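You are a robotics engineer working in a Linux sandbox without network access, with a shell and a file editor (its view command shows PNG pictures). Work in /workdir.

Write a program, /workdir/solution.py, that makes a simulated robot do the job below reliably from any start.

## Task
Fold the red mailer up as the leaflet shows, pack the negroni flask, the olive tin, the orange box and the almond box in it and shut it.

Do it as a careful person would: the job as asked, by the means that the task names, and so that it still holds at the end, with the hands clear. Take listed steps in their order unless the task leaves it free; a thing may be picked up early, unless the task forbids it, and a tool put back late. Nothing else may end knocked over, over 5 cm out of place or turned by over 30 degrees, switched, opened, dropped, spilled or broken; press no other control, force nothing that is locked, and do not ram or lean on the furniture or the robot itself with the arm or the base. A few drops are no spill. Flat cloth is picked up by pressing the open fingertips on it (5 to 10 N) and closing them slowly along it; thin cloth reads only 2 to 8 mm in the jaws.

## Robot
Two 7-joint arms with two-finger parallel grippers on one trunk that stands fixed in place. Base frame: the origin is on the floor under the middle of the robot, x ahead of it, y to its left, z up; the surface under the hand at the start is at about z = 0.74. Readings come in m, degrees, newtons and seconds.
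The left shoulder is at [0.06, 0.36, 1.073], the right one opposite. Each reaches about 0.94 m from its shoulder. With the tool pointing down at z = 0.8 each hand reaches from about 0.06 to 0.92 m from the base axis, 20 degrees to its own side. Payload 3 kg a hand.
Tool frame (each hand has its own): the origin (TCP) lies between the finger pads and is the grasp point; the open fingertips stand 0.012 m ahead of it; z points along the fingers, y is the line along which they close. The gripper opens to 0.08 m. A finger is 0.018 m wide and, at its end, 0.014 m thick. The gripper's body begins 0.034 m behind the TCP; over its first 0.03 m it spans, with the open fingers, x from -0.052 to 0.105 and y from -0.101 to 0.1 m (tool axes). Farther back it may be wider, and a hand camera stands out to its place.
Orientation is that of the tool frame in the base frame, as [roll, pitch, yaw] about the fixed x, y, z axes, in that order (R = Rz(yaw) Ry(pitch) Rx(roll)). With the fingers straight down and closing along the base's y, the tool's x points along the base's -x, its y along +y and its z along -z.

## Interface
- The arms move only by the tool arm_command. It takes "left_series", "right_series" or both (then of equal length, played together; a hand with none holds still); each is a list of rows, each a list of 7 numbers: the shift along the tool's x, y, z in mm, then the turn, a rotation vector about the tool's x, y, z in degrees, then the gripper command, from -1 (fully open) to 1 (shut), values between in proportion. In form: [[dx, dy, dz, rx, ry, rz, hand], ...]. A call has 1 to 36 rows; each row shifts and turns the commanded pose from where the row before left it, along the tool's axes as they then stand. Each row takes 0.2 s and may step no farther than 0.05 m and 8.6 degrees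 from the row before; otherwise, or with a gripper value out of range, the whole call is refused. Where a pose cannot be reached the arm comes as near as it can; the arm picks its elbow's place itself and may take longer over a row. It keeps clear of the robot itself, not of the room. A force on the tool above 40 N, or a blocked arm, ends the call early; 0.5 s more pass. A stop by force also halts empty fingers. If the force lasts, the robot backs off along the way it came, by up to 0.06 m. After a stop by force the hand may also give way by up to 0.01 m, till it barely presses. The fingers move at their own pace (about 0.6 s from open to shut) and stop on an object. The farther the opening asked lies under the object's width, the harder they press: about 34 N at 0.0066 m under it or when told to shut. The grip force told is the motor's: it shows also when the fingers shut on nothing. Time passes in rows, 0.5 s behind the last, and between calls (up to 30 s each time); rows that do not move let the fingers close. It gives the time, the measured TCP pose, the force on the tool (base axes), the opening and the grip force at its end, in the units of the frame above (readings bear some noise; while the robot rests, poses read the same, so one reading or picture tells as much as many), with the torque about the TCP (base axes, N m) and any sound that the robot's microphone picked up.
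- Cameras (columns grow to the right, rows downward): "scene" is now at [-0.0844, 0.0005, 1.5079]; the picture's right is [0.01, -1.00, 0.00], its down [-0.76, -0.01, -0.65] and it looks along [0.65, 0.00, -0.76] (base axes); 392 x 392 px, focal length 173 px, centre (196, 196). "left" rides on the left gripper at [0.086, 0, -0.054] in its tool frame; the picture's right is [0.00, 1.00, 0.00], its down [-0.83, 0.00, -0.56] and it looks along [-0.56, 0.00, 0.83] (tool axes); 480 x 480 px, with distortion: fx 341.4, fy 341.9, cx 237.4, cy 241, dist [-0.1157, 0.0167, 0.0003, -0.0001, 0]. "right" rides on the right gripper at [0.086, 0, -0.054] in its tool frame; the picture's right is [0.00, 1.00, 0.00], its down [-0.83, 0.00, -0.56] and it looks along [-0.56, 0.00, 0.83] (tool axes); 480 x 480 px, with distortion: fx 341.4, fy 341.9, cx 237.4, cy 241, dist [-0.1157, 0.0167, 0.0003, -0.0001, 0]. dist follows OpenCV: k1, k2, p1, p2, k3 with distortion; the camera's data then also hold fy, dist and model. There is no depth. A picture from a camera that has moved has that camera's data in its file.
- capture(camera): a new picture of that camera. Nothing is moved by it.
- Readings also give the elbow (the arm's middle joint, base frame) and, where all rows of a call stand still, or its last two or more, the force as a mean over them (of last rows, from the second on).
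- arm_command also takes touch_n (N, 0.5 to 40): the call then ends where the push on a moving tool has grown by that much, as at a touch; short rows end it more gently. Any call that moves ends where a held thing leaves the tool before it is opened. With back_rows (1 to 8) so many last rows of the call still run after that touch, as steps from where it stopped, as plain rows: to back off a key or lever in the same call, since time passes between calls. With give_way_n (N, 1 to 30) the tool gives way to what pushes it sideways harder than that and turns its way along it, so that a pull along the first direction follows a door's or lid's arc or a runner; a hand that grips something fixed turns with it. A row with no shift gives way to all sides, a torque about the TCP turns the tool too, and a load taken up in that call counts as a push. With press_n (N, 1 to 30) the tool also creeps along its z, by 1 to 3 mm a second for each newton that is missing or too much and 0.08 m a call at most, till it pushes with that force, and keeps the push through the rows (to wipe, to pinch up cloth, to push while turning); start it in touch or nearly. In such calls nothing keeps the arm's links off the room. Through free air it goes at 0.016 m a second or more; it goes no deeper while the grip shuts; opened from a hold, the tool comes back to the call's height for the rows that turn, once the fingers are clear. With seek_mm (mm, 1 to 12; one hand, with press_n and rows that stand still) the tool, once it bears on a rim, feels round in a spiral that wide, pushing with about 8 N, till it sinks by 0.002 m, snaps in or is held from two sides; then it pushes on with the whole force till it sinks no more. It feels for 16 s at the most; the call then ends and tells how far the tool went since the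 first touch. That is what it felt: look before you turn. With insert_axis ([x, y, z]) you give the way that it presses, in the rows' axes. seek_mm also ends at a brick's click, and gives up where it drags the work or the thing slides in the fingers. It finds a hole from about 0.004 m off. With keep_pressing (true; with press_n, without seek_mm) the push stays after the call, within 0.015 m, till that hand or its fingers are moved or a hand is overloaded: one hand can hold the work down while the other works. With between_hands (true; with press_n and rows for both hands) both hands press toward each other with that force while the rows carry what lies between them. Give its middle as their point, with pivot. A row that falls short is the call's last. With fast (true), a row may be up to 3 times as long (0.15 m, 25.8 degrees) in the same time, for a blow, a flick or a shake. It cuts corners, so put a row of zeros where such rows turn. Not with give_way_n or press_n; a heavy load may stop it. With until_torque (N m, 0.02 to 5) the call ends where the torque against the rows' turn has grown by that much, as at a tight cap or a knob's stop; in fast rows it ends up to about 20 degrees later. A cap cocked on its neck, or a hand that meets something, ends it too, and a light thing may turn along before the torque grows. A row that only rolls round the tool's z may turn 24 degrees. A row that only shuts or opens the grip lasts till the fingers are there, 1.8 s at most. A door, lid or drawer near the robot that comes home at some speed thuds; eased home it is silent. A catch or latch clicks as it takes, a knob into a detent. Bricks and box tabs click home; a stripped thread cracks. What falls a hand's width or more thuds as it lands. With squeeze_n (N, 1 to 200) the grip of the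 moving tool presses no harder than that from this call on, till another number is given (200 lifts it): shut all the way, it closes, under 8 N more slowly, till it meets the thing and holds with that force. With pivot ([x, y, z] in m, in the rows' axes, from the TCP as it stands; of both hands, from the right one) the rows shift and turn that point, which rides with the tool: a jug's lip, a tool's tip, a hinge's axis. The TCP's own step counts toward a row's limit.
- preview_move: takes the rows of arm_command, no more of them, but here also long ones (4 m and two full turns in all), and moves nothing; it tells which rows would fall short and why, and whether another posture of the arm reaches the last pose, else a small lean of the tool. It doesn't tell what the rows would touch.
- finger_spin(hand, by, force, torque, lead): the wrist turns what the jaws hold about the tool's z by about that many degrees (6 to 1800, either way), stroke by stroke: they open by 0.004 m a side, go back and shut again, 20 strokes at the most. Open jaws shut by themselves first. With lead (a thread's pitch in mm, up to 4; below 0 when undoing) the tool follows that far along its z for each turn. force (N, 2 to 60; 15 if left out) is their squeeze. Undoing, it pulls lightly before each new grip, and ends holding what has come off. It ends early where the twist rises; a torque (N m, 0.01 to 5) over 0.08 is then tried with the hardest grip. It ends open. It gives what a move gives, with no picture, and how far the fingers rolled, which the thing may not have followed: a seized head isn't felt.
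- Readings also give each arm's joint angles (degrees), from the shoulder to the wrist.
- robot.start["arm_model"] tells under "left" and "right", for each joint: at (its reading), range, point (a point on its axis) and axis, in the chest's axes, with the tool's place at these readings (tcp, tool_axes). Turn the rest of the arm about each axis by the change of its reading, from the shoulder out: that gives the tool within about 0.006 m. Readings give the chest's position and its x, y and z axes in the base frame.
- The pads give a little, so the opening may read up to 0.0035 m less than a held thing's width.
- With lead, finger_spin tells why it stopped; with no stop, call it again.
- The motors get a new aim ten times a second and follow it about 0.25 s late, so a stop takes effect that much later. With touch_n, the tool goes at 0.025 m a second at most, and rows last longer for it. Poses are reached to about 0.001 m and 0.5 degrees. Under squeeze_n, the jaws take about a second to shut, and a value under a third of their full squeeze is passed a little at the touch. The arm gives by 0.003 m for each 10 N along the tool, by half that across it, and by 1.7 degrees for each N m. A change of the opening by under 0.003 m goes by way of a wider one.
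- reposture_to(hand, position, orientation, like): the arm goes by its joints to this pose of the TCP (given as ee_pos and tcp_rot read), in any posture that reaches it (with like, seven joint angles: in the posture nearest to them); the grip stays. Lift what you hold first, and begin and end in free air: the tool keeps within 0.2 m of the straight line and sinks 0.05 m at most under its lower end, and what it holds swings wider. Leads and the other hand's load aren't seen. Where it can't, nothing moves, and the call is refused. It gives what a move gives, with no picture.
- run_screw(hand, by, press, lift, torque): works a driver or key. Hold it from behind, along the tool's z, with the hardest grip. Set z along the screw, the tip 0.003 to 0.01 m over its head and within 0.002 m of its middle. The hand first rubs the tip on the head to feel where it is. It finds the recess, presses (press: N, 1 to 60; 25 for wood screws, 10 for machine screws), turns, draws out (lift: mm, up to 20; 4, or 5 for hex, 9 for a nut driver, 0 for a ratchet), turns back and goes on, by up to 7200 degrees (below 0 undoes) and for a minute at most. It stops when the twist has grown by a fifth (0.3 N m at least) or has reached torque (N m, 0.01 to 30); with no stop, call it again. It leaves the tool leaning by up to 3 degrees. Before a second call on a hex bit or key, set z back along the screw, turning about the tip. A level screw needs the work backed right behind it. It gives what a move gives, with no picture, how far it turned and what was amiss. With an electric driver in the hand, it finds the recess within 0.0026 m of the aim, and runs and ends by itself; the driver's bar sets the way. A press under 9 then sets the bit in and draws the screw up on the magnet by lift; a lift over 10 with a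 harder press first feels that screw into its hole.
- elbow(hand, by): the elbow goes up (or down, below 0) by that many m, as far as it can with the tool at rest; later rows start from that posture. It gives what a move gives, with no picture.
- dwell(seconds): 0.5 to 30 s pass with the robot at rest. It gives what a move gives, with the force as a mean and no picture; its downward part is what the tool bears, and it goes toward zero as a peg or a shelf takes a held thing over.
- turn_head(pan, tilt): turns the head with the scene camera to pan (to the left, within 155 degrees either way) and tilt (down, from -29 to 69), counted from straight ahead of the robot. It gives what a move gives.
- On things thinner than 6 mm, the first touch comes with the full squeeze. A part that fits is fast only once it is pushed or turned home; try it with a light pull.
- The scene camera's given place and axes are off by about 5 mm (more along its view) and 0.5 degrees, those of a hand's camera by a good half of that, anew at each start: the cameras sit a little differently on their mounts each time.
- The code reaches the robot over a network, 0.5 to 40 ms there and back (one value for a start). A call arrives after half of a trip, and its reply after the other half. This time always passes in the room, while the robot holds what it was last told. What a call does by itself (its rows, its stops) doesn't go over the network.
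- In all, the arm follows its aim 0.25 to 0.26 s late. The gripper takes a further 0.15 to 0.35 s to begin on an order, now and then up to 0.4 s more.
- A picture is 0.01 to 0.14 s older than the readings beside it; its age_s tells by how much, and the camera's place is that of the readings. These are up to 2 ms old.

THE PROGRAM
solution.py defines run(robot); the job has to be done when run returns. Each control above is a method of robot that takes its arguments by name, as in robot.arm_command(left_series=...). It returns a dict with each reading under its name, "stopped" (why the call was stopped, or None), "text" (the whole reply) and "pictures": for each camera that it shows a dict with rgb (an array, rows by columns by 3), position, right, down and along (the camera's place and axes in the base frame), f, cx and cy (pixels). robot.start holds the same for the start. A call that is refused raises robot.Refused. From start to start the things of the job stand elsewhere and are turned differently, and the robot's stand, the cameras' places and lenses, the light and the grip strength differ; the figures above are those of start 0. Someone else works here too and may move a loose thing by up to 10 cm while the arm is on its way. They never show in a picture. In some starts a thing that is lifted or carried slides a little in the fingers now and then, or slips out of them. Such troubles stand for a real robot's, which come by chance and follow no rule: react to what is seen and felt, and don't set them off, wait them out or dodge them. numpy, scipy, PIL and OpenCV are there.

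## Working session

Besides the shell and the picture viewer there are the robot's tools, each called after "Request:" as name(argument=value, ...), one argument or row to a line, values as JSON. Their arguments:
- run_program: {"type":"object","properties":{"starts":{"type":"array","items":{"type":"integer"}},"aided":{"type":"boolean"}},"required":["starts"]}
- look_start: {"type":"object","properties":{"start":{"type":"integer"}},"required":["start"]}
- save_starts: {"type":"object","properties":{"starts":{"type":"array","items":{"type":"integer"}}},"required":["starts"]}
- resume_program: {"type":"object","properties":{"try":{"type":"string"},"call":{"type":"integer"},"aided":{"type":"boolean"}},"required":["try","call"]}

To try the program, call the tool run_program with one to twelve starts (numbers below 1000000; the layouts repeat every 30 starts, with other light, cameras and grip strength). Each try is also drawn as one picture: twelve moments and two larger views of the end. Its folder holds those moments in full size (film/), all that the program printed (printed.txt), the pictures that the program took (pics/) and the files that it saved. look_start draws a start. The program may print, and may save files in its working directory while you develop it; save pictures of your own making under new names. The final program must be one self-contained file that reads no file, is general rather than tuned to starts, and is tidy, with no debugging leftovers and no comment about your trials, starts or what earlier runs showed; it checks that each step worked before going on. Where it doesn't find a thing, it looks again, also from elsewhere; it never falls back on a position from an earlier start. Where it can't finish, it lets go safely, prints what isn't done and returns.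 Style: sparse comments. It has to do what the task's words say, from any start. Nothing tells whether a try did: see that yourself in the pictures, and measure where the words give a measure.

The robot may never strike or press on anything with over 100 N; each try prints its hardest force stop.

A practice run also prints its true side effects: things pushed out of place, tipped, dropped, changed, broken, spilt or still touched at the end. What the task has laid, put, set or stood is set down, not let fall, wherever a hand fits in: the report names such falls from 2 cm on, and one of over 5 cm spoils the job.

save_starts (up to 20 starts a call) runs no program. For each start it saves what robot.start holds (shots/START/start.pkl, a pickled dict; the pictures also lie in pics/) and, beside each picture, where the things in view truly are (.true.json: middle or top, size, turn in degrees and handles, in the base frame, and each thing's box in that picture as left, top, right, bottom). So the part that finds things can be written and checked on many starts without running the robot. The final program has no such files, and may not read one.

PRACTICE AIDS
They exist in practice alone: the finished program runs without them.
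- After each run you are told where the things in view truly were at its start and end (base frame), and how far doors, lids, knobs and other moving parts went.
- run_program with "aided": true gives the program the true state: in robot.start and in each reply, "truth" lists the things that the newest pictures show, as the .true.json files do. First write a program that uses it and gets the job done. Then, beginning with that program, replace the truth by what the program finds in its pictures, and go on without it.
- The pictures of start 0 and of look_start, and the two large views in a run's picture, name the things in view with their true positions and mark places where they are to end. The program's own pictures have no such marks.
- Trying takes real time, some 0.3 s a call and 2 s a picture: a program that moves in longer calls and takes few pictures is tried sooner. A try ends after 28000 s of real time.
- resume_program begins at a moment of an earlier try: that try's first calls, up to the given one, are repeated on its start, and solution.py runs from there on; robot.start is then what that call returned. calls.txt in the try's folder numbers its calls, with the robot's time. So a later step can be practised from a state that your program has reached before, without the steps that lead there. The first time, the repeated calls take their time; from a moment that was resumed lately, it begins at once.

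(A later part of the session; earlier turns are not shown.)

```bash
cd /workdir; cat dev/inj.py; for r in runs/098_start* runs/099_start145; do echo $r; sed -n '/== STEP 10/,$p' $r/trace.txt | cut -c1-200; done
```

```text
import sys
# inj.py KEY...   inserts failures into the built solution.py
s=open('/workdir/solution.py').read()
I={
 'front':('        arms.go("left", *[push(a, np.interp(a, [-18, 40], [56, 50])) for a in arc(-18, 120, 7)])\n',
   '        if _once("front"): arms.go("left", *[push(a, np.interp(a, [-18, 40], [56, 50])) for a in arc(-18, 65, 7)]); raise Failed("INJ front")\n'),
 'pinch':('        arms.go("right", at(-60, 240, 160, tool(90), 0))\n','        if _once("pinch"): raise Failed("INJ pinch")\n'),
 'tilt':('            arms.go("right", under)\n','            if _once("tilt"): raise Failed("INJ tilt")\n'),
 'back':('        arms.go("right", push_tuck(69), push_wall(69), step=15)\n','        if _once("back"): raise Failed("INJ back")\n'),
 'seat':('        seated = self.squeeze_side(hand)\n','        if hand=="right" and _once("seat"): raise Failed("INJ seat")\n'),
 'seatL':('        seated = self.squeeze_side(hand)\n','        if hand=="left" and _once("seatL"): raise Failed("INJ seatL")\n'),
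 'raise':('        arms.go(other, front_at(90, -4), turn=2)\n','        if hand=="right" and _once("raise"): raise Failed("INJ raise")\n'),
 'roll':('        arms.go(hand, at(90 * m, -5, 61), *PAUSE, astride_side(m, 65, 64, 0, 54), *PAUSE, step=5)\n','        if hand=="left" and _once("roll"): raise Failed("INJ roll")\n'),
 'ears':('        arms.go(hand, from_side(m, 230, 0, 90, 61, 80))\n','        if hand=="left" and _once("ears"):\n            arms.go(hand, from_side(m, 230, 0, 90, 61, 0)); views=self.look(hand); arms.go(hand,self.viewpoint(hand)); self.locate(views+self.look(hand),hand+" ears","back"); raise Failed("INJ ears")\n'),
 'tuck':('        arms.go("right", *map(bend, arc(-20, 112, 6.5)))\n','        if _once("tuck"): arms.go("right", *map(bend, arc(-20, 35, 6.5))); raise Failed("INJ tuck")\n'),
 'wing':('        arms.go(hand, reach(56, 56), step=5)\n','        if _once("wing"): raise Failed("INJ wing")\n'),
 'shut':('        for opening in (47, 43, 39):\n','        if _once("shut"): arms.go("left", astride_tuck(0,47),step=5); arms.go("left", *[astride_tuck(a,47) for a in arc(start, 60, 2.5)]); raise Failed("INJ shut")\n'),
 'catch':('            arms.go("left", astride_tuck(start, opening), *PAUSE, step=5)\n','            if _once("catch"): opening=55\n'),
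 'shut2':('        arms.bear_down("left", 14, 16)\n','        if _once("shut2"): raise Failed("INJ shut2")\n'),
 'wall':('        beside = at(m * 250, 0, 36, tool(270, 4))\n','        if name=="orange box" and _once("wall"): arms.go(hand, at(m * 250, 0, 36, tool(270, 4)), at(m*150,2,82), at(m*108,2,82)); arms.go(hand,jaws(54),*PAUSE); arms.go(hand,jaws(0),*PAUSE)\n'),
 'in':('        beside = at(m * 250, 0, 36, tool(270, 4))\n','        if name=="olive tin" and _once("in"): arms.go(hand, at(m * 250, 0, 36, tool(270, 4)), at(m*150,2,82), at(m*60,2,82)); arms.go(hand,jaws(54),*PAUSE); arms.go(hand,jaws(0),*PAUSE)\n'),
 'in1':('        beside = at(m * 250, 0, 36, tool(270, 4))\n','        if name=="negroni flask" and _once("in1"): arms.go(hand, at(m * 250, 0, 36, tool(270, 4)), at(m*150,2,82), at(5,2,82)); arms.go(hand,jaws(54),*PAUSE); arms.go(hand,jaws(0),*PAUSE)\n'),
}
for k in sys.argv[1:]:
    a,b=I[k]; assert s.count(a)==1,k; s=s.replace(a,b+a)
s+='\n_DONE=set()\ndef _once(k):\n    return k not in _DONE and not _DONE.add(k)\n'
open('/workdir/solution.py','w').write(s)
runs/098_start145
== STEP 10 shut the lid call 381 real 1049s robot 681s
382 shut:1454 L[57 60 237]F[0 1 0]w50 R[83 91 43]F[0 1 0]w0 box[-1 -1 0]+1t0 
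383 shut:1457 L[59 54 227]F[0 0 0]w50 R[88 75 47]F[0 0 1]w0 box[-1 -1 0]-0t0 
384 shut:1458 L[59 54 181]F[1 -1 2]w50 box[-1 -1 1]-0t1 l=-5 tf=100 
385 shut:1459 L[58 -28 88]F[-6 -3 32]w52 R[88 76 47]F[0 5 0]w0 box[-2 3 0]-0t0 l=63 
386 shut:1460 L[58 -31 71]F[-1 -1 2]w80 box[-2 3 0]-0t0 fw=85 l=73 tf=73 
387 shut:1461 L[58 -31 64]F[-2 -5 12]w80 box[-2 3 0]-0t0 l=80 tf=65 
388 shut:1462 L[58 -31 64]F[-3 -6 12]w80 box[-2 3 0]-0t0 
389 shut:1462 L[58 -31 64]F[-3 -8 14]w80 R[88 75 46]F[0 3 -2]w0 box[-2 3 0]-0t0 
390 ease_off:1084<shut:1464 L[57 -32 68]F[0 0 1]w80 box[-2 3 0]-1t0 
391 ease_off:1085<shut:1464 L[58 -35 139]F[0 0 0]w80 box[-2 3 0]-1t0 l=47 tf=60 
392 shut:1465 R[243 1 61]F[0 -1 0]w0 box[-2 3 0]-1t0 
393 shut:1466 L[-135 -96 214]F[1 0 -1]w0 box[-2 3 0]-1t0 
== LET GO Failed("the lid won't go down")
395 let_go:795 L[500 127 293]F[0 0 0]w0 R[592 -327 93]F[0 0 1]w0 box[599 -12 0]-92t0 
396 rise:888<let_go:795 L[501 127 330]F[0 0 0]w0 box[599 -12 0]-92t0 
397 rise:888<let_go:795 R[595 -329 330]F[1 0 -1]w0 box[599 -12 0]-92t0 
398 take_stock:802 L[521 300 365]F[-1 0 0]w0 box[599 -12 0]-92t0 
399 take_stock:802 R[521 -300 365]F[1 -1 0]w0 box[599 -12 0]-92t0 
400 look_over_table:823 L[519 300 365]F[1 -1 0]w0 R[520 -300 364]F[0 1 0]w0 box[599 -12 0]-92t0 
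403 look_over_table:823 L[597 271 341]F[0 0 0]w0 R[595 -271 342]F[0 0 1]w0 box[599 -12 0]-92t0 
 LOC 405 lid [84, 95, 96, 96] n=2 err[-1.7 -0.7]-0.3 f=88 b=92 l=74 t=92
406 shut:1454 L[61 -25 136]F[0 1 1]w50 R[82 93 43]F[0 -1 0]w0 box[2 1 0]+3t0 
407 shut:1457 L[57 -28 124]F[0 -2 2]w50 R[88 76 47]F[1 3 1]w0 box[1 1 0]+1t0 l=51 tf=74 
408 shut:1458 L[57 -28 90]F[-1 -8 18]w51 R[88 76 47]F[1 4 0]w0 box[1 1 0]+1t0 l=65 tf=96 
409 shut:1459 L[57 -28 89]F[-6 -9 33]w51 R[88 77 47]F[1 5 -2]w0 box[1 1 0]+1t0 
410 shut:1460 L[56 -29 71]F[1 -1 0]w80 R[87 76 47]F[2 2 2]w0 box[0 0 0]+1t0 l=76 tf=74 
411 shut:1461 L[57 -30 65]F[-1 -7 11]w80 box[0 0 0]+1t0 l=81 tf=66 
412 shut:1462 L[57 -30 65]F[-2 -6 11]w80 box[0 0 0]+1t0 
413 shut:1462 L[57 -30 65]F[-4 -8 13]w80 R[87 76 47]F[1 3 0]w0 box[0 1 0]+1t0 
414 shut:1462 L[57 -30 65]F[-4 -7 14]w80 box[0 1 0]+1t0 
415 ease_off:1084<shut:1464 L[55 -31 70]F[-1 -2 1]w80 box[-1 0 0]-0t0 
416 ease_off:1085<shut:1464 L[52 -33 142]F[-1 0 -1]w80 box[-1 0 0]-0t0 l=49 tf=60 
417 shut:1465 R[242 -4 60]F[0 -1 0]w0 box[-1 0 0]-0t0 
418 shut:1466 L[-131 -98 214]F[1 -1 -1]w0 box[-1 0 0]-0t0 
== LET GO Failed("the lid won't go down")
420 let_go:795 L[502 126 293]F[0 -1 0]w0 R[588 -328 94]F[0 -1 1]w0 box[600 -13 0]-92t0 
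421 rise:888<let_go:795 L[503 126 331]F[1 1 0]w0 box[600 -13 0]-92t0 
422 rise:888<let_go:795 R[589 -329 332]F[0 0 0]w0 box[600 -13 0]-92t0 
423 take_stock:802 L[521 300 365]F[0 1 0]w0 box[600 -13 0]-92t0 
424 take_stock:802 R[521 -300 365]F[0 0 0]w0 box[600 -13 0]-92t0 
425 look_over_table:823 L[519 300 365]F[0 -1 1]w0 R[520 -300 365]F[0 0 0]w0 box[600 -13 0]-92t0 
428 look_over_table:823 L[600 270 340]F[-1 0 0]w0 R[599 -268 340]F[0 1 0]w0 box[600 -13 0]-92t0 
 LOC 430 lid [83, 96, 96, 96] n=2 err[-2.1 -0.9]-0.4 f=89 b=91 l=78 t=90
431 shut:1454 L[58 -25 134]F[0 -1 1]w50 R[88 88 44]F[0 0 0]w0 box[0 1 0]+2t0 
432 shut:1457 L[58 -25 126]F[-1 -1 2]w50 R[86 79 46]F[0 2 0]w0 box[0 2 0]+2t0 l=53 tf=67 
433 shut:1458 L[60 -26 90]F[0 -11 19]w51 R[86 79 46]F[0 4 -1]w0 box[0 2 0]+2t0 l=65 tf=94 
434 shut:1459 L[60 -26 89]F[-3 -8 31]w52 R[86 79 46]F[1 5 -1]w0 box[0 2 0]+2t0 
435 shut:1460 L[58 -28 71]F[1 -1 0]w80 box[-1 2 0]+1t0 l=76 tf=72 
436 shut:1461 L[58 -29 65]F[-4 -4 10]w80 box[-1 2 0]+1t0 l=81 tf=65 
437 shut:1462 L[59 -29 65]F[-3 -5 12]w80 box[-1 2 0]+1t0 
438 shut:1462 L[59 -29 65]F[-2 -7 14]w80 box[-1 2 0]+1t0 
439 ease_off:1084<shut:1464 L[59 -29 69]F[0 -1 1]w80 box[-1 2 0]+1t0 
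440 ease_off:1085<shut:1464 L[57 -28 139]F[0 1 -1]w80 box[-1 2 0]+1t0 l=50 tf=60 
441 shut:1465 R[237 -1 61]F[0 0 0]w0 box[-1 2 0]+1t0 
442 shut:1466 L[-133 -100 216]F[0 -1 1]w0 box[-1 2 0]+1t0 
== LET GO Failed("the lid won't go down")
444 let_go:795 L[501 125 298]F[1 1 0]w0 R[593 -326 94]F[0 0 0]w0 box[603 -14 0]-91t0 
445 rise:888<let_go:795 L[500 126 329]F[1 0 0]w0 box[603 -14 0]-91t0 
446 rise:888<let_go:795 R[596 -326 333]F[0 1 0]w0 box[603 -14 0]-91t0 
== FAILED the lid won't go down
runs/098_start146
== STEP 10 shut the lid call 360 real 992s robot 661s
361 shut:1454 L[58 56 235]F[0 1 0]w51 R[86 89 45]F[0 0 0]w0 box[-1 -1 0]+0t0 
362 shut:1457 L[58 55 227]F[-1 -1 0]w51 R[85 77 44]F[0 1 0]w0 box[-1 -1 0]+0t0 
363 shut:1458 L[57 56 182]F[0 -1 2]w50 box[-1 -1 2]+0t1 l=-4 tf=98 
364 shut:1459 L[58 -28 75]F[1 -4 10]w52 box[0 -5 0]+0t0 bw=91 l=72 tf=118 
365 shut:1460 L[58 -29 76]F[1 0 -1]w80 box[-1 -3 0]+0t0 l=67 tf=102 
366 shut:1461 L[59 -29 61]F[0 1 4]w80 box[-1 -3 0]+1t0 l=83 tf=95 
367 shut:1462 L[58 -29 57]F[1 -1 4]w80 box[-1 -3 0]+1t0 l=88 tf=91 
368 shut:1462 L[59 -29 55]F[1 -1 4]w80 box[-1 -3 0]+1t0 l=91 tf=88 
369 shut:1462 L[59 -29 54]F[1 0 8]w80 box[-1 -3 0]+1t0 
370 shut:1462 L[58 -28 54]F[-1 -3 12]w80 box[-1 -3 0]+1t0 
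371 shut:1462 L[59 -28 54]F[-1 -2 12]w80 box[-1 -3 0]+1t0 
372 shut:1462 L[59 -28 54]F[-3 -3 14]w80 box[-1 -3 0]+1t0 
373 ease_off:1084<shut:1464 L[59 -28 54]F[0 -3 5]w80 box[-1 -3 0]+1t0 
374 ease_off:1085<shut:1464 L[57 -26 123]F[0 0 -1]w80 box[-1 -3 0]+1t0 
375 shut:1465 R[239 -1 61]F[0 0 0]w0 box[-1 -3 0]+1t0 
376 shut:1466 L[-134 -101 215]F[0 1 0]w0 box[-1 -3 0]+1t0 
 LOC 378 lid [68, 81, 74, 83] n=2 err[-0.4 -0.5]-0.0 l=113 t=93
== DONE call 378 real 1049s robot 698s
runs/098_start150
== STEP 10 shut the lid call 362 real 986s robot 638s
363 shut:1454 L[58 56 236]F[0 1 0]w50 R[86 91 46]F[0 0 0]w0 box[0 0 0]-0t0 
364 shut:1457 L[58 55 227]F[0 1 0]w50 R[85 77 45]F[0 0 -1]w0 box[0 0 0]-0t0 
365 shut:1458 L[58 55 182]F[0 -1 2]w50 box[0 0 1]-0t1 l=-5 tf=98 
366 shut:1459 L[59 -30 72]F[-1 -5 5]w50 R[85 77 46]F[1 3 0]w0 box[-1 2 0]-0t0 l=77 
367 shut:1460 L[58 -31 73]F[0 1 0]w80 box[-1 1 0]-0t0 
368 shut:1461 L[58 -29 60]F[0 -2 4]w80 box[-1 1 0]-0t0 l=85 tf=94 
369 shut:1462 L[58 -29 57]F[-1 -3 4]w80 box[-1 1 0]-0t0 l=88 tf=91 
370 shut:1462 L[58 -29 55]F[-1 -2 5]w80 box[-1 1 0]-0t0 l=91 tf=88 
371 shut:1462 L[58 -28 54]F[-1 -4 8]w80 box[-1 1 0]-0t0 
372 shut:1462 L[58 -28 54]F[-2 -4 11]w80 box[-1 1 0]-0t0 
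373 shut:1462 L[58 -28 54]F[-3 -4 12]w80 box[-1 1 0]-0t0 
374 shut:1462 L[58 -28 54]F[-3 -4 12]w80 box[-1 1 0]-0t0 
375 shut:1462 L[58 -28 54]F[-4 -4 14]w80 box[-1 1 0]-0t0 
376 ease_off:1084<shut:1464 L[58 -26 55]F[0 0 0]w80 box[-1 1 0]-0t0 
377 ease_off:1085<shut:1464 L[58 -28 127]F[0 0 0]w80 box[-1 1 0]-0t0 
378 shut:1465 R[240 1 60]F[0 0 0]w0 box[-1 1 0]-0t0 
379 shut:1466 L[-135 -99 216]F[0 0 -1]w0 box[-1 1 0]-0t0 
 LOC 381 lid [73, 89, 88, 90] n=2 err[-0.8 0.3]-0.0 l=109 t=90
== DONE call 381 real 1048s robot 676s
runs/098_start151
== STEP 10 shut the lid call 376 real 1052s robot 679s
377 shut:1454 L[57 54 234]F[0 0 0]w50 R[87 90 46]F[1 -1 0]w0 box[0 -1 0]-0t0 
378 shut:1457 L[59 57 227]F[0 1 1]w50 R[85 77 46]F[0 -1 0]w0 box[0 -1 0]-0t0 
379 shut:1458 L[59 55 182]F[1 -1 2]w50 box[0 0 1]-0t0 l=-4 tf=98 
380 shut:1459 L[59 -30 73]F[-1 -5 5]w51 box[-1 2 0]-0t0 l=76 
381 shut:1460 L[59 -30 74]F[1 0 0]w80 box[-1 2 0]-0t0 
382 shut:1461 L[59 -29 60]F[-1 -1 4]w80 box[-1 2 0]-0t0 l=85 tf=94 
383 shut:1462 L[59 -29 57]F[-1 -2 2]w80 box[-1 2 0]-0t0 l=89 tf=91 
384 shut:1462 L[59 -29 55]F[0 -2 4]w80 box[-1 2 0]-0t0 
385 shut:1462 L[59 -29 54]F[0 -3 8]w80 box[-1 2 0]-0t0 
386 shut:1462 L[59 -29 54]F[-3 -5 12]w80 box[-1 2 0]-0t0 
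387 shut:1462 L[59 -29 54]F[-1 -4 13]w80 box[-1 2 0]-0t0 l=91 tf=88 
388 ease_off:1084<shut:1464 L[59 -27 55]F[0 -2 2]w80 box[-1 2 0]-0t0 
389 ease_off:1085<shut:1464 L[60 -27 124]F[0 -1 1]w80 box[-1 1 0]-0t0 
390 shut:1465 R[241 1 58]F[0 0 0]w0 box[-1 1 0]-0t0 
391 shut:1466 L[-138 -101 218]F[0 0 0]w0 box[-1 1 0]-0t0 
 LOC 393 lid [71, 85, 85, 85] n=2 err[0.3 -0.9]+0.3 l=42 t=61
== LET GO Failed("the lid panel doesn't stay folded")
395 let_go:795 L[475 134 298]F[1 0 -1]w0 R[577 -319 92]F[0 1 0]w0 box[577 -8 0]-90t0 
396 rise:888<let_go:795 L[474 132 331]F[0 1 -1]w0 box[577 -8 0]-90t0 
397 rise:888<let_go:795 R[579 -321 336]F[0 0 -1]w0 box[577 -8 0]-90t0 
398 take_stock:802 L[520 301 365]F[-1 0 0]w0 box[577 -8 0]-90t0 
399 take_stock:802 R[520 -300 365]F[0 -1 0]w0 box[577 -8 0]-90t0 
400 look_over_table:823 L[520 300 365]F[1 0 0]w0 R[520 -300 366]F[0 0 0]w0 box[577 -8 0]-90t0 
403 look_over_table:823 L[578 269 340]F[-1 0 0]w0 R[578 -271 340]F[0 -1 0]w0 
 LOC 405 lid [99, 98, 99, 99] n=2 err[-0.1 -1.1]+0.2 f=92 b=93 l=20 t=55
406 shut:1454 L[56 13 219]F[0 1 0]w50 R[85 88 46]F[1 0 0]w0 box[0 -1 0]+0t0 
407 shut:1457 L[60 14 203]F[0 0 0]w50 R[85 79 45]F[-1 0 0]w0 box[0 -1 0]+0t0 
408 shut:1458 L[57 14 158]F[0 0 0]w50 box[0 -1 0]+0t0 
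409 shut:1459 L[58 -29 71]F[0 0 1]w50 box[0 -1 0]+0t0 
410 shut:1460 L[58 -29 71]F[-1 0 0]w80 box[0 -1 0]+0t0 
411 shut:1461 L[59 -29 60]F[0 0 1]w80 box[0 -1 0]+0t0 
412 shut:1462 L[59 -30 58]F[0 0 0]w80 box[0 -1 0]+0t0 
413 shut:1462 L[58 -30 55]F[0 0 1]w80 box[0 -1 0]+0t0 
414 shut:1462 L[59 -29 54]F[-2 -2 6]w80 box[0 0 0]+0t0 
415 shut:1462 L[59 -29 54]F[-4 -3 9]w80 box[0 0 0]+0t0 
416 shut:1462 L[59 -29 54]F[-3 -3 13]w80 box[0 0 0]+0t0 
417 ease_off:1084<shut:1464 L[60 -29 57]F[0 -1 0]w80 box[1 0 0]+0t0 
418 ease_off:1085<shut:1464 L[58 -28 128]F[0 0 -1]w80 box[1 0 0]+0t0 
419 shut:1465 R[241 3 61]F[1 0 0]w0 box[1 0 0]+0t0 
420 shut:1466 L[-133 -102 214]F[0 1 0]w0 box[1 0 0]+0t0 
 LOC 422 lid [64, 81, 81, 80] n=2 err[0.3 -0.3]+0.1 l=42 t=62
== LET GO Failed("the lid panel doesn't stay folded")
424 let_go:795 L[477 131 294]F[0 0 0]w0 R[579 -320 93]F[-1 0 1]w0 box[578 -9 0]-90t0 
425 rise:888<let_go:795 L[478 129 331]F[0 0 0]w0 box[578 -9 0]-90t0 
426 rise:888<let_go:795 R[580 -322 331]F[0 0 1]w0 box[578 -9 0]-90t0 
427 take_stock:802 L[520 301 365]F[0 0 0]w0 box[578 -9 0]-90t0 
428 take_stock:802 R[520 -300 365]F[1 1 0]w0 box[578 -9 0]-90t0 
429 look_over_table:823 L[521 299 366]F[0 0 1]w0 R[520 -299 365]F[0 -1 0]w0 box[578 -9 0]-90t0 
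432 look_over_table:823 L[578 270 339]F[0 0 0]w0 R[578 -270 340]F[0 -1 1]w0 
 LOC 434 lid [97, 98, 97, 97] n=2 [578.2 -8.8 -90.2] f=93 b=93 l=33 t=60
435 shut:1454 L[61 -1 197]F[0 1 0]w50 R[81 92 48]F[0 0 0]w0 
436 shut:1457 L[57 -6 187]F[0 0 0]w50 R[89 77 43]F[0 -1 0]w0 
437 shut:1458 L[58 -3 144]F[0 1 0]w50 
438 shut:1459 L[58 -28 69]F[0 0 0]w50 
439 shut:1460 L[58 -28 69]F[0 0 0]w80 
440 shut:1461 L[56 -29 57]F[0 0 0]w80 
441 shut:1462 L[57 -29 55]F[0 0 -1]w80 
442 shut:1462 L[57 -27 54]F[-1 -1 7]w80 
443 shut:1462 L[57 -28 54]F[-2 -3 9]w80 
444 shut:1462 L[57 -27 54]F[-2 -4 10]w80 
445 shut:1462 L[58 -27 54]F[-2 -2 13]w80 
446 ease_off:1084<shut:1464 L[59 -26 58]F[1 0 0]w80 
447 ease_off:1085<shut:1464 L[57 -31 128]F[0 1 1]w80 
448 shut:1465 R[241 2 61]F[0 0 -1]w0 
449 shut:1466 L[-134 -96 217]F[-1 1 1]w0 
 LOC 451 lid [69, 86, 86, 86] n=2 err[0.3 -0.5]-0.2 l=90 t=86
== DONE call 451 real 1252s robot 825s
runs/098_start152
== STEP 10 shut the lid call 360 real 987s robot 652s
361 shut:1454 L[58 57 236]F[0 0 0]w50 R[85 89 44]F[0 0 0]w0 box[-1 0 0]-0t0 
362 shut:1457 L[57 55 227]F[0 0 0]w50 R[85 78 45]F[1 -1 0]w0 box[-1 0 0]-0t0 
363 shut:1458 L[58 56 182]F[2 -1 2]w50 box[-1 0 2]-0t2 l=-4 tf=98 
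364 shut:1459 L[59 -30 71]F[1 -2 4]w50 box[-1 2 0]+1t0 l=78 
365 shut:1460 L[59 -30 71]F[0 0 0]w80 box[-1 2 0]+1t0 
366 shut:1461 L[57 -28 60]F[0 -2 4]w80 box[-1 2 0]+1t0 l=85 tf=94 
367 shut:1462 L[58 -29 57]F[1 1 2]w80 box[-1 2 0]+1t0 l=88 tf=92 
368 shut:1462 L[58 -29 55]F[-1 -1 4]w80 box[-1 2 0]+1t0 l=91 tf=88 
369 shut:1462 L[58 -28 54]F[-3 -4 8]w80 box[-1 2 0]+1t0 
370 shut:1462 L[58 -28 54]F[-3 -3 11]w79 box[-1 2 0]+1t0 
371 shut:1462 L[58 -28 54]F[-2 -3 13]w80 box[-1 2 0]+1t0 
372 ease_off:1084<shut:1464 L[58 -27 57]F[-1 -1 0]w80 box[-1 2 0]+1t0 
373 ease_off:1085<shut:1464 L[57 -28 129]F[0 0 0]w80 box[-1 2 0]+1t0 
374 shut:1465 R[240 1 62]F[0 0 0]w0 box[-1 1 0]+1t0 
375 shut:1466 L[-136 -100 215]F[-1 -1 0]w0 box[-1 1 0]+1t0 
 LOC 377 lid [71, 88, 84, 90] n=2 err[-0.3 0.3]+0.3 l=110 t=90
== DONE call 377 real 1043s robot 687s
runs/098_start153
== STEP 10 shut the lid call 386 real 1027s robot 675s
387 shut:1454 L[58 57 236]F[-1 -1 0]w50 R[86 89 45]F[1 -1 0]w0 box[-1 -2 0]+0t0 
388 shut:1457 L[58 56 226]F[-1 0 0]w50 R[84 77 45]F[1 1 1]w0 box[-1 -2 0]+0t0 
389 shut:1458 L[57 54 182]F[1 -1 3]w50 box[-1 -1 2]+0t2 l=-3 tf=98 
390 shut:1459 L[59 -29 71]F[0 -1 4]w51 box[-1 0 0]-1t0 bw=91 l=77 tf=108 
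391 shut:1460 L[59 -29 71]F[0 1 0]w80 box[-1 1 0]+0t0 tf=99 
392 shut:1461 L[58 -29 60]F[0 -1 3]w80 box[-1 1 0]+0t0 l=85 tf=94 
393 shut:1462 L[58 -29 58]F[1 0 2]w80 box[-1 1 0]+0t0 l=88 
394 shut:1462 L[59 -30 55]F[-1 -1 3]w80 box[-1 1 0]+0t0 l=91 tf=88 
395 shut:1462 L[59 -29 54]F[-3 -3 9]w80 box[-1 1 0]+0t0 
396 shut:1462 L[59 -29 54]F[-1 -4 10]w80 box[-1 1 0]+0t0 
397 shut:1462 L[59 -29 54]F[-2 -4 12]w80 box[-1 1 0]+0t0 
398 shut:1462 L[59 -28 54]F[-3 -5 13]w80 box[-1 1 0]+0t0 
399 ease_off:1084<shut:1464 L[59 -28 57]F[0 -1 0]w80 box[-1 1 0]+0t0 
400 ease_off:1085<shut:1464 L[59 -29 129]F[-1 0 0]w80 box[-1 0 0]+0t0 
401 shut:1465 R[241 1 61]F[0 0 1]w0 box[-1 0 0]+0t0 
402 shut:1466 L[-136 -100 216]F[0 0 0]w0 box[-1 0 0]+0t0 
 LOC 404 lid [75, 89, 84, 90] n=2 err[-0.4 -0.6]+0.2 l=109 t=90
== DONE call 404 real 1088s robot 710s
runs/099_start145
== STEP 10 shut the lid call 401 real 1100s robot 716s
402 shut:1458 L[58 56 235]F[0 0 1]w47 R[85 87 46]F[1 0 0]w0 box[-1 -1 0]+0t0 
403 shut:1461 L[58 57 227]F[1 0 0]w47 R[85 78 44]F[0 0 0]w0 box[-1 -1 0]+0t0 
404 shut:1464 L[56 53 183]F[0 -1 1]w55 box[-1 2 1]+0t0 l=-4 tf=96 
405 shut:1465 L[60 -26 88]F[-2 -4 4]w58 R[85 79 45]F[2 3 0]w0 box[-1 3 0]+1t0 l=62 
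406 shut:1464 L[59 -22 96]F[1 -2 3]w44 box[-2 3 0]+1t0 l=58 tf=111 STOP stopped in row 4 (left hand): the held thing left the tool; the commanded pose is now the 
407 shut:1464 L[59 -22 96]F[1 -1 3]w44 box[-2 3 0]+1t0 STOP stopped in row 1 (left hand): the held thing left the tool; the commanded pose is now the 
408 shut:1464 L[59 -20 103]F[0 -3 2]w57 box[-2 5 0]+0t0 l=53 tf=98 STOP stopped in row 4 (left hand): the held thing left the tool; the commanded pose is now the 
409 shut:1464 L[57 -17 107]F[0 -4 2]w43 box[-4 7 0]-1t0 tf=109 
410 shut:1465 L[57 -26 73]F[-4 -5 6]w44 R[87 80 45]F[0 5 0]w0 box[-3 8 0]-1t0 l=79 tf=103 
411 shut:1470 L[58 -25 70]F[0 0 -1]w80 box[-4 7 0]-2t0 tf=98 
412 shut:1471 L[58 -25 62]F[-2 1 3]w80 box[-4 7 0]-2t0 l=83 tf=96 
413 shut:1472 L[58 -25 59]F[-2 1 5]w80 box[-4 7 0]-2t0 l=87 tf=93 
414 shut:1472 L[58 -26 56]F[-1 0 4]w80 box[-4 7 0]-2t0 l=90 tf=89 
415 shut:1472 L[58 -25 54]F[-2 -2 5]w80 box[-4 7 0]-2t0 
416 shut:1472 L[58 -25 54]F[-2 -4 10]w80 box[-4 7 0]-1t0 
417 shut:1472 L[58 -25 53]F[-3 -4 12]w80 box[-4 7 0]-1t0 
418 shut:1472 L[59 -24 53]F[-4 -5 14]w80 box[-4 7 0]-1t0 
419 ease_off:1085<shut:1474 L[59 -25 57]F[0 0 0]w80 box[-4 7 0]-2t0 
420 ease_off:1086<shut:1474 L[58 -25 126]F[1 1 -1]w80 box[-4 7 0]-2t0 
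421 shut:1475 R[301 2 133]F[0 1 0]w0 box[-4 7 0]-2t0 
422 shut:1476 L[-134 -101 217]F[0 0 0]w0 box[-4 7 0]-2t0 
 LOC 424 lid [67, 83, 97, 97] n=2 err[-1.8 -0.3]-0.1 l=89 t=90
== DONE call 424 real 1177s robot 757s
```

```bash
cd /workdir; cat src/c_vision.py; cat dev/b; cat dev/hook.py
```

```text
# ---------------------------------------------------------------- vision

# yellow and pink, as they look inside the mailer
TINTS_INSIDE = {"card": (0.45, 0.7), "negroni flask": (0.15, 0.12), "olive tin": (0.45, -0.42),
                "orange box": (1.55, -0.3), "almond box": (-0.55, 0.05)}


class View:
    """A hand camera's picture, with its colours taken relative to the table's."""

    def __init__(self, hand, picture, opening, white=None):
        self.hand = hand
        self.position = np.array(picture["position"]) * 1000 - [0, 0, TABLE_Z]
        self.axes = np.array([picture[k] for k in ("right", "down", "along")])
        self.focal = np.array([picture["f"], picture.get("fy", picture["f"])])
        self.middle = np.array([picture["cx"], picture["cy"]])
        self.dist = np.array(picture.get("dist", np.zeros(5)), float)
        self.mount = np.zeros(6)
        rgb = cv2.GaussianBlur(np.asarray(picture["rgb"], np.float32), (0, 0), 0.9)
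        self.white = table_colour(rgb) if white is None else white
        self.rgb = rgb / self.white
        self.light = np.log(self.rgb.mean(2) + 6)
        r, g, b = np.log(self.rgb + 5).transpose(2, 0, 1)
        warm, cool = r - g, b - g
        red = np.clip(0.6 * warm + np.minimum(cool + 0.1, 0), 0, 0.45)
        # Closing bridges the card's tan cut edges.
        self.red = cv2.morphologyEx(red, cv2.MORPH_CLOSE, cv2.getStructuringElement(cv2.MORPH_ELLIPSE, (7, 7)))
        self.yellow, self.pink = 0.5 * warm - 0.85 * cool, 0.85 * warm + 0.5 * cool
        rows, columns = np.mgrid[:rgb.shape[0], :rgb.shape[1]]
        below = rows - self.middle[1] - 0.25 * self.focal[1]
        beside = np.abs(columns - self.middle[0]) - 58 - 1.7 * opening
        self.clear = np.float32((below < 0) | (beside > 0.68 * below))

    def camera(self, mount=None):
        mount = self.mount if mount is None else mount
        return self.position + mount[:3] @ self.axes, turning(mount[3:]) @ self.axes

    def project(self, points, mount=None):
        position, axes = self.camera(mount)
        p = (points - position) @ axes.T
        q = np.clip(p[..., :2] / np.maximum(p[..., 2:], 1), -1.6, 1.6)
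        k1, k2, p1, p2, k3 = self.dist
        r2 = (q * q).sum(-1, keepdims=True)
        skew = r2 * [p2, p1] + 2 * q * (q @ [p2, p1])[..., None]
        return (q * (1 + r2 * (k1 + r2 * (k2 + r2 * k3))) + skew) * self.focal + self.middle

    def on_plane(self, pixels, z):
        q = ((pixels - self.middle) / self.focal).reshape(-1, 1, 2)
        q = cv2.undistortPoints(q, np.eye(3), self.dist)[:, 0]
        position, axes = self.camera()
        rays = np.c_[q, np.ones(len(q))] @ axes
        return position + rays * (z - position[2]) / np.minimum(rays[:, 2:], -1e-3)

    def coloured(self, name):
        """About 1 at the rim of that thing. Shade tints the table yellow, glare the orange box pink."""
        yellow, pink = self.yellow, self.pink
        return {"negroni flask": np.maximum(pink / 0.25, yellow / 0.42),
                "olive tin": np.minimum(-pink / 0.17, 2 - np.abs(yellow - 0.1) / 0.5),
                "orange box": np.minimum(np.maximum(yellow / 0.42, pink / 0.13), 2 - pink / 0.6),
                "almond box": -yellow / 0.3}[name]

    def name_by_colour(self, points):
        yellow, pink = (sample(image, self.project(points)) for image in (self.yellow, self.pink))
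        if np.percentile(pink, 95) > 0.19:
            return "negroni flask"
        if np.median(yellow) < -0.2:
            return "almond box"
        return "orange box" if np.median(pink + 0.55 * yellow) > 0 else "olive tin"


def table_colour(rgb):
    pixels = rgb[::4, ::4].reshape(-1, 3)
    pixels = pixels[(pixels[:, 1] > np.percentile(pixels[:, 1], 60)) & (pixels.max(1) < 250)]
    return np.median(pixels / pixels[:, 1:2], 0).astype(np.float32)


def sample(image, pixels):
    flat = np.float32(pixels).reshape(-1, pixels.shape[-2], 2)
    values = cv2.remap(np.float32(image), flat, None, cv2.INTER_LINEAR)
    return values.reshape(pixels.shape[:-1])


def ground(xs, ys, z=0.0):
    return np.stack(np.broadcast_arrays(xs[:, None], ys[None], z), -1)


def silhouette(view, solids):
    """Points round the solids' outline as (corner, corner, share), with outward normals."""
    cover = np.zeros(view.light.shape, np.uint8)
    marks, normals, first = [], [], 0
    for solid in solids:
        corners = view.project(solid)
        hull = cv2.convexHull(np.float32(corners), returnPoints=False)[:, 0]
        cv2.fillPoly(cover, [np.int32(corners[hull] * 16)], 1, shift=4)
        for i, j in zip(hull, np.roll(hull, -1)):
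            along = corners[j] - corners[i]
            n = int(np.linalg.norm(along) / 6)
            marks += [(first + i, first + j, (k + 0.5) / n) for k in range(n)]
            normals += [np.array([along[1], -along[0]]) / np.linalg.norm(along) for _ in range(n)]
        first += len(solid)
    marks, normals = np.reshape(marks, (-1, 3)), np.reshape(normals, (-1, 2))
    if not len(marks):
        return marks, normals
    pixels = view.project(marked(np.vstack(solids), marks))
    around = pixels[:, None] + normals[:, None] * np.array([-6, 3.5, 7])[:, None]
    keep = (sample(cover, around)[:, 1:].max(1) < 0.5) & (sample(view.clear, around).min(1) > 0.9)
    return marks[keep], normals[keep]


def marked(corners, marks):
    share = marks[:, 2:]
    return corners[marks[:, 0].astype(int)] * (1 - share) + corners[marks[:, 1].astype(int)] * share


def edge_offsets(view, pixels, normals, reach):
    """How far along each normal the red ends, and whether it does at all."""
    steps = np.arange(-reach - 3, reach + 3.1, 0.5)
    line = pixels[:, None] + normals[:, None] * steps[:, None]
    profile = sample(view.red, line)
    drop = profile[:, :-12] - profile[:, 12:]
    fine = np.maximum(profile[:, 4:-8] - profile[:, 8:-4], 0)
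    offsets = steps[6:-6]
    usable = (drop > 0.15) & (profile[:, 12:] < 0.2) & (sample(view.clear, line)[:, 12:] > 0.9)
    score = fine * usable * (1 - 0.5 * np.abs(offsets) / reach)
    weight = fine ** 2 * (np.abs(offsets - offsets[score.argmax(1)][:, None]) < 1.6)
    return weight @ offsets / (weight.sum(1) + 1e-9), score.max(1) > 0.03


def fit_mailer(views, pose, folds, loose=(), calibrate=False, reaches=(16, 9, 5, 3)):
    """Moves the mailer's shape onto its outline in the pictures.

    Returns the pose, the folds with the loose ones measured, and the share of the outline
    that the pictures bear out. With calibrate, the views also learn their cameras' mounts.
    """
    prior = np.array([*pose, *(folds.get(name, 0) for name in loose)], float)
    spread = np.array([30, 30, 10] + [8] * len(loose))
    n = len(prior)
    if calibrate:
        prior = np.r_[prior, np.zeros(12)]
        spread = np.r_[spread, np.tile([3, 3, 5, 0.3, 0.3, 0.3], 2)]

    def angles(values):
        return {**folds, **dict(zip(loose, values[3:n]))}

    def mount(view, values):
        return values[n:].reshape(2, 6)[HANDS.index(view.hand)] if calibrate else view.mount

    def misses(values):
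        corners = np.vstack(mailer_solids(values[:3], angles(values)))
        return np.concatenate([[]] + [
            ((view.project(marked(corners, marks), mount(view, values)) - seen) * normals).sum(1)
            for view, marks, normals, seen in edges])

    def cost(values, scale):
        miss = misses(values)
        softened = np.sign(miss) * scale * np.sqrt(np.log1p((miss / scale) ** 2))
        return np.r_[softened, 1.5 * (values - prior) / spread]

    values = prior.copy()
    for reach in reaches:
        edges, expected = [], 0
        solids = mailer_solids(values[:3], angles(values))
        for view in views:
            marks, normals = silhouette(view, solids)
            if len(marks):
                pixels = view.project(marked(np.vstack(solids), marks))
                offsets, found = edge_offsets(view, pixels, normals, reach)
                seen = pixels + normals * offsets[:, None]
                edges.append((view, marks[found], normals[found], seen[found]))
                expected += len(marks)
        values = least_squares(cost, values, args=(reach / 3,), x_scale=spread, max_nfev=8).x
        for view in views:
            view.mount = mount(view, values)
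    return values[:3], angles(values), (np.abs(misses(values)) < 2).sum() / max(expected, 40)


def overlap(views, pose, folds):
    """How well the mailer's shape covers the red in the pictures, from 0 to 1."""
    both = either = 0
    for view in views:
        cover, red = np.zeros(view.light.shape, np.uint8), view.red > 0.24
        for solid in mailer_solids(pose, folds):
            cv2.fillPoly(cover, [cv2.convexHull(np.int32(view.project(solid) * 16))], 1, shift=4)
        both += (view.clear * (cover & red)).sum()
        either += (view.clear * (cover | red)).sum()
    return both / max(either, 1)


def search_blank(views, cell=4.0, half=66):
    """The best match of the flat blank in the views, taken as seen from above."""
    xs, ys = np.arange(50, 1150, cell), np.arange(-800, 800, cell)
    votes = counts = 0
    for view in views:
        pixels = view.project(ground(xs, ys, CARD))
        seen = sample(view.clear, pixels)
        votes = votes + seen * (2 * sample(view.red > 0.24, pixels) - 1)
        counts = counts + seen
    red = np.float32(votes / np.maximum(counts, 1))
    best = (-np.inf, ROOM)
    for yaw in range(-180, 180, 4):
        stencil = np.zeros((2 * half + 1, 2 * half + 1), np.float32)
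        for *_, outline in PANELS.values():
            corners = (np.array(outline) - MIDDLE[:2]) @ rz(yaw)[:2, :2].T / cell + half
            cv2.fillPoly(stencil, [np.int32(corners[:, ::-1] * 16)], 1, shift=4)
        stencil = 1.5 * stencil - 0.5 * cv2.dilate(stencil, np.ones((7, 7)))
        _, score, _, (j, i) = cv2.minMaxLoc(cv2.matchTemplate(red, stencil, cv2.TM_CCORR))
        if score > best[0]:
            best = score, (*to_room((xs[i + half], ys[j + half], yaw), -MIDDLE)[:2], yaw)
    return best[1]


def find_table(views):
    """The pose of the table's front edge at y = 0, and the table's span along that edge."""
    xs, ys = np.arange(200, 620, 1.0), np.arange(-480, 481, 6.0)
    points = []
    for view in views:
        pixels = view.project(ground(xs, ys))
        light = sample(view.light, pixels)
        usable = (sample(view.clear, pixels) > 0.99) & (sample(view.red > 0.24, pixels) < 0.01)
        rise = (light[6:] - light[:-6]) * (usable[6:] & usable[:-6])
        rise = cv2.blur(rise, (1, 5))
        points += [(xs[i + 3], y) for y, i, top in zip(ys, rise.argmax(0), rise.max(0)) if top > 0.15]
    if len(points) < 30:
        return None
    x, y = np.array(points).T
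    lines = [(at, slope) for slope in np.arange(-0.3, 0.3, 0.004) for at in (x - slope * y)[::4]]
    at, slope = max(lines, key=lambda line: (np.abs(x - line[0] - line[1] * y) < 4).sum())
    on = np.abs(x - at - slope * y) < 5
    if on.sum() < 30:
        return None
    slope, at = np.polyfit(y[on], x[on], 1)
    edge = (at, 0.0, -np.degrees(np.arctan(slope)))
    span = []
    for sign in (-1, 1):
        across = sign * np.arange(380, 760, 3.0)
        drops, counts = 0, 0
        for view in views:
            pixels = view.project(to_room(edge, ground(np.arange(20, 420, 5.0), across)))
            light, seen = sample(view.light, pixels), sample(view.clear, pixels) > 0.99
            seen = seen[:, 4:] & seen[:, :-4]
            drops = drops + (seen & (light[:, :-4] - light[:, 4:] > 0.15)).sum(0)
            counts = counts + seen.sum(0)
        ends = (counts < 20) | (drops > 0.6 * counts)
        span.append(across[2 + (ends.argmax() if ends.any() else len(ends) - 1)])
    return edge, span


def blobs(view, name, hidden):
    """Outlines of patches of the thing's colour, each with the share of its rim that is blurred."""
    colour = np.float32(view.coloured(name))
    contrast = [cv2.morphologyEx(np.float32(image), cv2.MORPH_GRADIENT, np.ones((5, 5)))
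                for image in (colour / 0.45, view.light / 0.3)]
    shown = view.clear.copy()
    for solid in hidden:
        hull = cv2.convexHull(np.int32(view.project(solid)))
        cv2.fillPoly(shown, [hull], 0)
        cv2.polylines(shown, [hull], True, 0, 5)
    inside = cv2.erode(view.clear, np.ones((5, 5)), borderValue=0)
    for level in (0.45, 0.7, 1, 1.35, 1.7):
        mask = cv2.morphologyEx(np.uint8(colour * shown > level), cv2.MORPH_CLOSE, np.ones((5, 5)))
        for contour in cv2.findContours(mask, cv2.RETR_EXTERNAL, cv2.CHAIN_APPROX_NONE)[0]:
            rim = np.float32(contour[:, 0])
            if cv2.contourArea(cv2.convexHull(rim)) > 250 and sample(inside, rim).mean() > 0.93:
                yield rim, mask, (sample(np.maximum(*contrast), rim) < 1).mean()


def find_thing(views, name, hidden):
    """The pose of the thing where it lies flat outside the hidden solids, or None."""
    corners = thing_corners(name)
    length, width, height = THINGS[name]
    level = height / 2
    label = prism(rectangle(-20, 4, -8, 8), height, height)
    top = ground(np.arange(-26, 27, 4), np.arange(-16, 17, 4), height)
    ways = np.array([(cosd(a), sind(a)) for a in range(0, 360, 10)]).T
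    best = (3.2, None)
    for view in views:
        for rim, mask, blurred in blobs(view, name, hidden):
            seen = view.on_plane(rim, level)[:, :2]
            middle, sides, yaw = cv2.minAreaRect(np.float32(seen))
            if not (-25 < max(sides) - length < 30 and -10 < min(sides) - width < 30):
                continue
            extents = (seen @ ways).max(0)

            def misses(values):
                outline = view.on_plane(view.project(to_room(values, corners)), level)
                return np.r_[(outline[:, :2] @ ways).max(0) + values[3] - extents, 2 * values[3]]

            for turn in range(0, 360 if name == "negroni flask" else 180, 90):
                result = least_squares(misses, [*middle, yaw + turn, 0], diff_step=1e-4, max_nfev=12)
                miss = np.sqrt(np.mean(result.fun ** 2)) + 6 * blurred
                if name == "negroni flask":
                    miss += 2 * (sample(mask, view.project(to_room(result.x, label))).mean() > 0.8)
                if miss < best[0] and view.name_by_colour(to_room(result.x, top)) == name:
                    best = miss, result.x[:3]
    return best[1]


def seen_packed(view, mailer, name):
    """Whether enough of the thing's colour shows on the floor of the open mailer."""
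    pixels = view.project(to_room(mailer, ground(np.arange(-84, 85, 2), np.arange(-46, 53, 2), 30)))
    tints = np.stack([sample(view.yellow, pixels), sample(view.pink, pixels)], -1)
    nearest = np.linalg.norm(tints[..., None, :] - list(TINTS_INSIDE.values()), axis=-1).argmin(-1)
    return 4 * (nearest == list(TINTS_INSIDE).index(name)).sum() > 600


#!/bin/bash
# b [last step] [run step]   builds the dev solution; "b final" builds the plain one
cd /workdir; cat src/[a-e]_*.py > solution.py
[ "$1" = final ] && exit
cat dev/hook.py >> solution.py
echo "LAST=${1:-99}; SCENE=${SCENE:-1}; RESUME=None" >> solution.py
if [ -n "$2" ]; then python3 -c "
import pickle,glob,sys
s=pickle.load(open(glob.glob('runs/$2*/state.pkl')[0],'rb'))[$3]; print('resume at call',s['n'],file=sys.stderr)
print('RESUME=%r'%pickle.dumps(($3,s)).hex())" >> solution.py; fi
[ -n "$EXP" ] && cat $EXP >> solution.py
python3 -c "exec(open('solution.py').read())"


# ======== DEV HOOK
import pickle, sys, time
np.set_printoptions(suppress=True, linewidth=250)
_H=dict(n=0,saves={},job=None,truth=None,t0=time.time())
def _log(*a):
    with open('trace.txt','a') as f: f.write(re.sub(r'\[ ','[',re.sub(r' +',' ',' '.join(str(x) for x in a)))+'\n')
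def _T():
    return {t['name'].replace('red mailer ',''):t for t in _H['truth'] or []}
def _where():
    f=sys._getframe(); out=[]
    while f:
        if isinstance(f.f_locals.get('self'),Job) and f.f_code.co_name[0] not in '_<': out.append(f'{f.f_code.co_name}:{f.f_lineno}')
        f=f.f_back
    return '<'.join(out[:2]) if out and out[0].split(':')[0] in ('hold_flat','ease_off','rise','set_down','bring') else out[0] if out else '-'
class _Robot:
    def __init__(s,r): s.r=r; s.start=r.start; s.Refused=r.Refused; _H['truth']=r.start.get('truth')
    def __getattr__(s,name):
        def call(**k):
            q=getattr(s.r,name)(**k); _H['n']+=1; _H['truth']=q.get('truth') or _H['truth']; job=_H['job']
            if name in ('capture','preview_move'): return q
            A=job.arms; old=A.state; A.state=q; T=_T(); m=T.get('red mailer'); ab=lambda n:''.join(w[0] for w in n.split())
            hs=[h for h in HANDS if h+'_series' in k or k.get('hand')==h or np.linalg.norm(A.force(h))>3]
            t=' '.join(f"{h[0].upper()}{np.round(A.place(h)).astype(int)}F{np.round(A.force(h)).astype(int)}w{A.opening(h):.0f}" for h in hs)
            b=f"box{np.round(to_local(A.frame,np.array(m['centre'])*1000-[0,0,741])).astype(int)}{wrap(m['yaw']-A.frame[2]):+.0f}t{m['tilt']}" if m else ''
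            a=' '.join(f"{ab(n)}={t['now']:.0f}" for n,t in sorted(T.items()) if 'now' in t and abs(t['now']-_H.setdefault('ang',{}).get(n,0))>2.5 and not _H['ang'].update({n:t['now']}))
            for n_ in THINGS:
                if n_ in T:
                    c=np.array(T[n_]['centre'])*1000-[0,0,740]
                    for h in hs:
                        p_,R_=A.measured(h)
                        if np.linalg.norm(c-p_)<40 and A.opening(h)<60: a+=f" {n_[:3]}{np.round((c-p_)@R_).astype(int)}t{T[n_]['tilt']}"
            if _where().startswith('seatX') and all(hs[-1 if 'right_series' in k else 0]+n in T for n in (' outer wall',' wall top',' inner wall')):
                h=hs[-1 if 'right_series' in k else 0]; o,tp,i=[T[h+n]['now'] for n in (' outer wall',' wall top',' inner wall')]
                tab=np.array([98.3,1.5,0])+59.2*heading(o)+6.5*heading(o+tp)+60*heading(o+tp+i)
                a+=f" <{o} {tp} {i} tab {tab[0]:.2f} {tab[1]:.2f} w{A.opening(h):.2f} g{q[h+'_grasp_force']:.0f} fw{T.get('front wall',{}).get('now')} bw{T.get('back wall',{}).get('now')}>"
            _log(_H['n'],_where(),t,b,a,*[l for l in q['text'].split('\n') if l.startswith('heard') or 'short' in l],('STOP '+q['stopped'][:90]) if q['stopped'] and 'as much' not in q['stopped'] else '')
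            with open('joints.txt','a') as f: f.write(f"{_H['n']} {q['clock']:.0f}s {np.round(q['left_joint angles']).astype(int)} {np.round(q['right_joint angles']).astype(int)}\n")
            A.state=old; return q
        return call
_vinit=View.__init__
def _vi(s,hand,picture,opening,white=None):
    _vinit(s,hand,picture,opening,white); s.opening=opening; s.key=[float(x) for x in picture['position']]
View.__init__=_vi
def _ev(kind,views,**k):
    with open('events.pkl','ab') as f: pickle.dump(dict(kind=kind,n=_H['n'],views=[(v.hand,v.key,v.opening,v.white,v.mount.copy()) for v in views],truth=_T(),**k),f)
_fit=fit_mailer
def _err(pose):
    m=_T().get('red mailer')
    return f"err{np.round(to_local(pose,np.array(m['centre'])*1000-[0,0,741])[:2],1)}{wrap(m['yaw']-pose[2]):+.1f}" if m else np.round(pose,1)
def fit_mailer(views,pose,folds,loose=(),**k):
    r=_fit(views,pose,folds,loose,**k)
    if _H.get('qs') is not None: _H['qs'].append(round(100*r[2])); return r
    _log('  FIT',_H['n'],f'q={r[2]:.2f}',_err(r[0]),np.round(np.r_[views[0].mount,views[-1].mount],1) if k.get('calibrate') else '')
    _ev('fit',views,pose=pose,folds=dict(folds),loose=loose,r=r,k=k)
    return r
_loc=Job.locate
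def _locate(self,views,fold,*loose):
    _H['qs']=[]; _ev('loc',views,pose=self.mailer,folds=dict(self.folds),fold=fold,loose=loose); n=len(FOLDS[fold][1]) if fold else 1
    try: _loc(self,views,fold,*loose)
    finally:
        names=[*loose,*(FOLDS[fold][1][0] if fold else [])]; ab=lambda n:''.join(w[0] for w in n.split())
        _log('  LOC',_H['n'],fold,_H['qs'][-n:],f"n={len(_H['qs'])//n}",_err(self.mailer),' '.join(f"{ab(k)}={self.folds.get(k,0):.0f}" for k in names)); _H['qs']=None
Job.locate=_locate
_find=find_thing
def find_thing(views,name,*a):
    r=_find(views,name,*a); t=_T().get(name); _ev('find',views,name=name,a=a,r=r)
    _log('  FIND',_H['n'],name,None if r is None else np.round(r),f"true {np.round(np.array(t['centre'])*1000-[0,0,740])} {t['yaw']} t{t['tilt']}" if t else ''); return r
_sp=seen_packed
def seen_packed(view,mailer,name):
    pixels = view.project(to_room(mailer, ground(np.arange(-84, 85, 2), np.arange(-46, 53, 2), 30)))
    tints = np.stack([sample(view.yellow, pixels), sample(view.pink, pixels)], -1)
    nearest = np.linalg.norm(tints[..., None, :] - list(TINTS_INSIDE.values()), axis=-1).argmin(-1)
    _ev('packed',[view],mailer=mailer,name=name); _log('  PACKED',_H['n'],name,4*np.bincount(nearest.ravel(),minlength=5)[1:]); return _sp(view,mailer,name)
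def _save(job,i):
    _H['saves'][i]=dict(n=_H['n'],job={k:v for k,v in job.__dict__.items() if k not in('robot','arms')},aims=job.arms.aims,frame=job.arms.frame)
    pickle.dump(_H['saves'],open('state.pkl','wb'))
def run(robot):
    robot=_Robot(robot); job=_H['job']=Job(robot); first=0
    if RESUME:
        first,s=pickle.loads(bytes.fromhex(RESUME)); job.__dict__.update(s['job']); job.arms.aims=s['aims']; job.arms.frame=s['frame']; _H['n']=s['n']
    _lg=Job.let_go
    def lg(self):
        _log('== LET GO',repr(sys.exc_info()[1])); robot.capture(camera='scene'); _lg(self)
    Job.let_go=lg
    for i,(name,step,fold) in list(enumerate(job.steps()))[first:LAST+1]:
        if SCENE and i>1: robot.capture(camera='scene')
        _save(job,i); _log('== STEP',i,name,'call',_H['n'],f"real {time.time()-_H['t0']:.0f}s robot {job.arms.state['clock']:.0f}s")
        try: job.carry_out(step,fold)
        except (Failed,robot.Refused) as e:
            _log('== FAILED',e); print('FAILED',name,e); robot.capture(camera='scene'); job.look(); return
    _save(job,LAST+1); _log('== DONE call',_H['n'],f"real {time.time()-_H['t0']:.0f}s robot {job.arms.state['clock']:.0f}s")
```

```bash
cd /workdir; ls runs/099_start151 runs/099_start151/pics | tail -42; cat runs/099_start151/printed.txt | tail -20; sed -n '395,440p' runs/099_start151/joints.txt
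```

```text
410_right.json
410_right.png
412_left.json
412_left.png
413_right.json
413_right.png
429_left.json
429_left.png
430_right.json
430_right.png
446_left.json
446_left.png
447_right.json
447_right.png
454_scene.json
454_scene.png
462_left.json
462_left.png
463_right.json
463_right.png
465_left.json
465_left.png
466_right.json
466_right.png
469_scene.json
469_scene.png
477_left.json
477_left.png
478_right.json
478_right.png
480_left.json
480_left.png
481_right.json
481_right.png
484_scene.json
484_scene.png
489_scene.json
489_scene.png
490_left.json
490_left.png
491_right.json
491_right.png
Sliding was cut short: stopped in row 11 (left hand): the force on the tool passed its limit at 40 N (the readings are from after the stop); the commanded pose is now the measured one
Trouble: INJ wing
Trouble: stopped in row 3 (left hand): the force on the tool passed its limit at 44 N (the readings are from after the stop); the commanded pose is now the measured one
Trouble: the right hand fell short of its aim
Trouble while letting go: the left hand fell short of its aim
Trouble while letting go: the right hand fell short of its aim
Trouble: the right hand fell short of its aim
Trouble while letting go: the left hand fell short of its aim
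Trouble while letting go: the right hand fell short of its aim
FAILED shut the lid the right hand fell short of its aim
```

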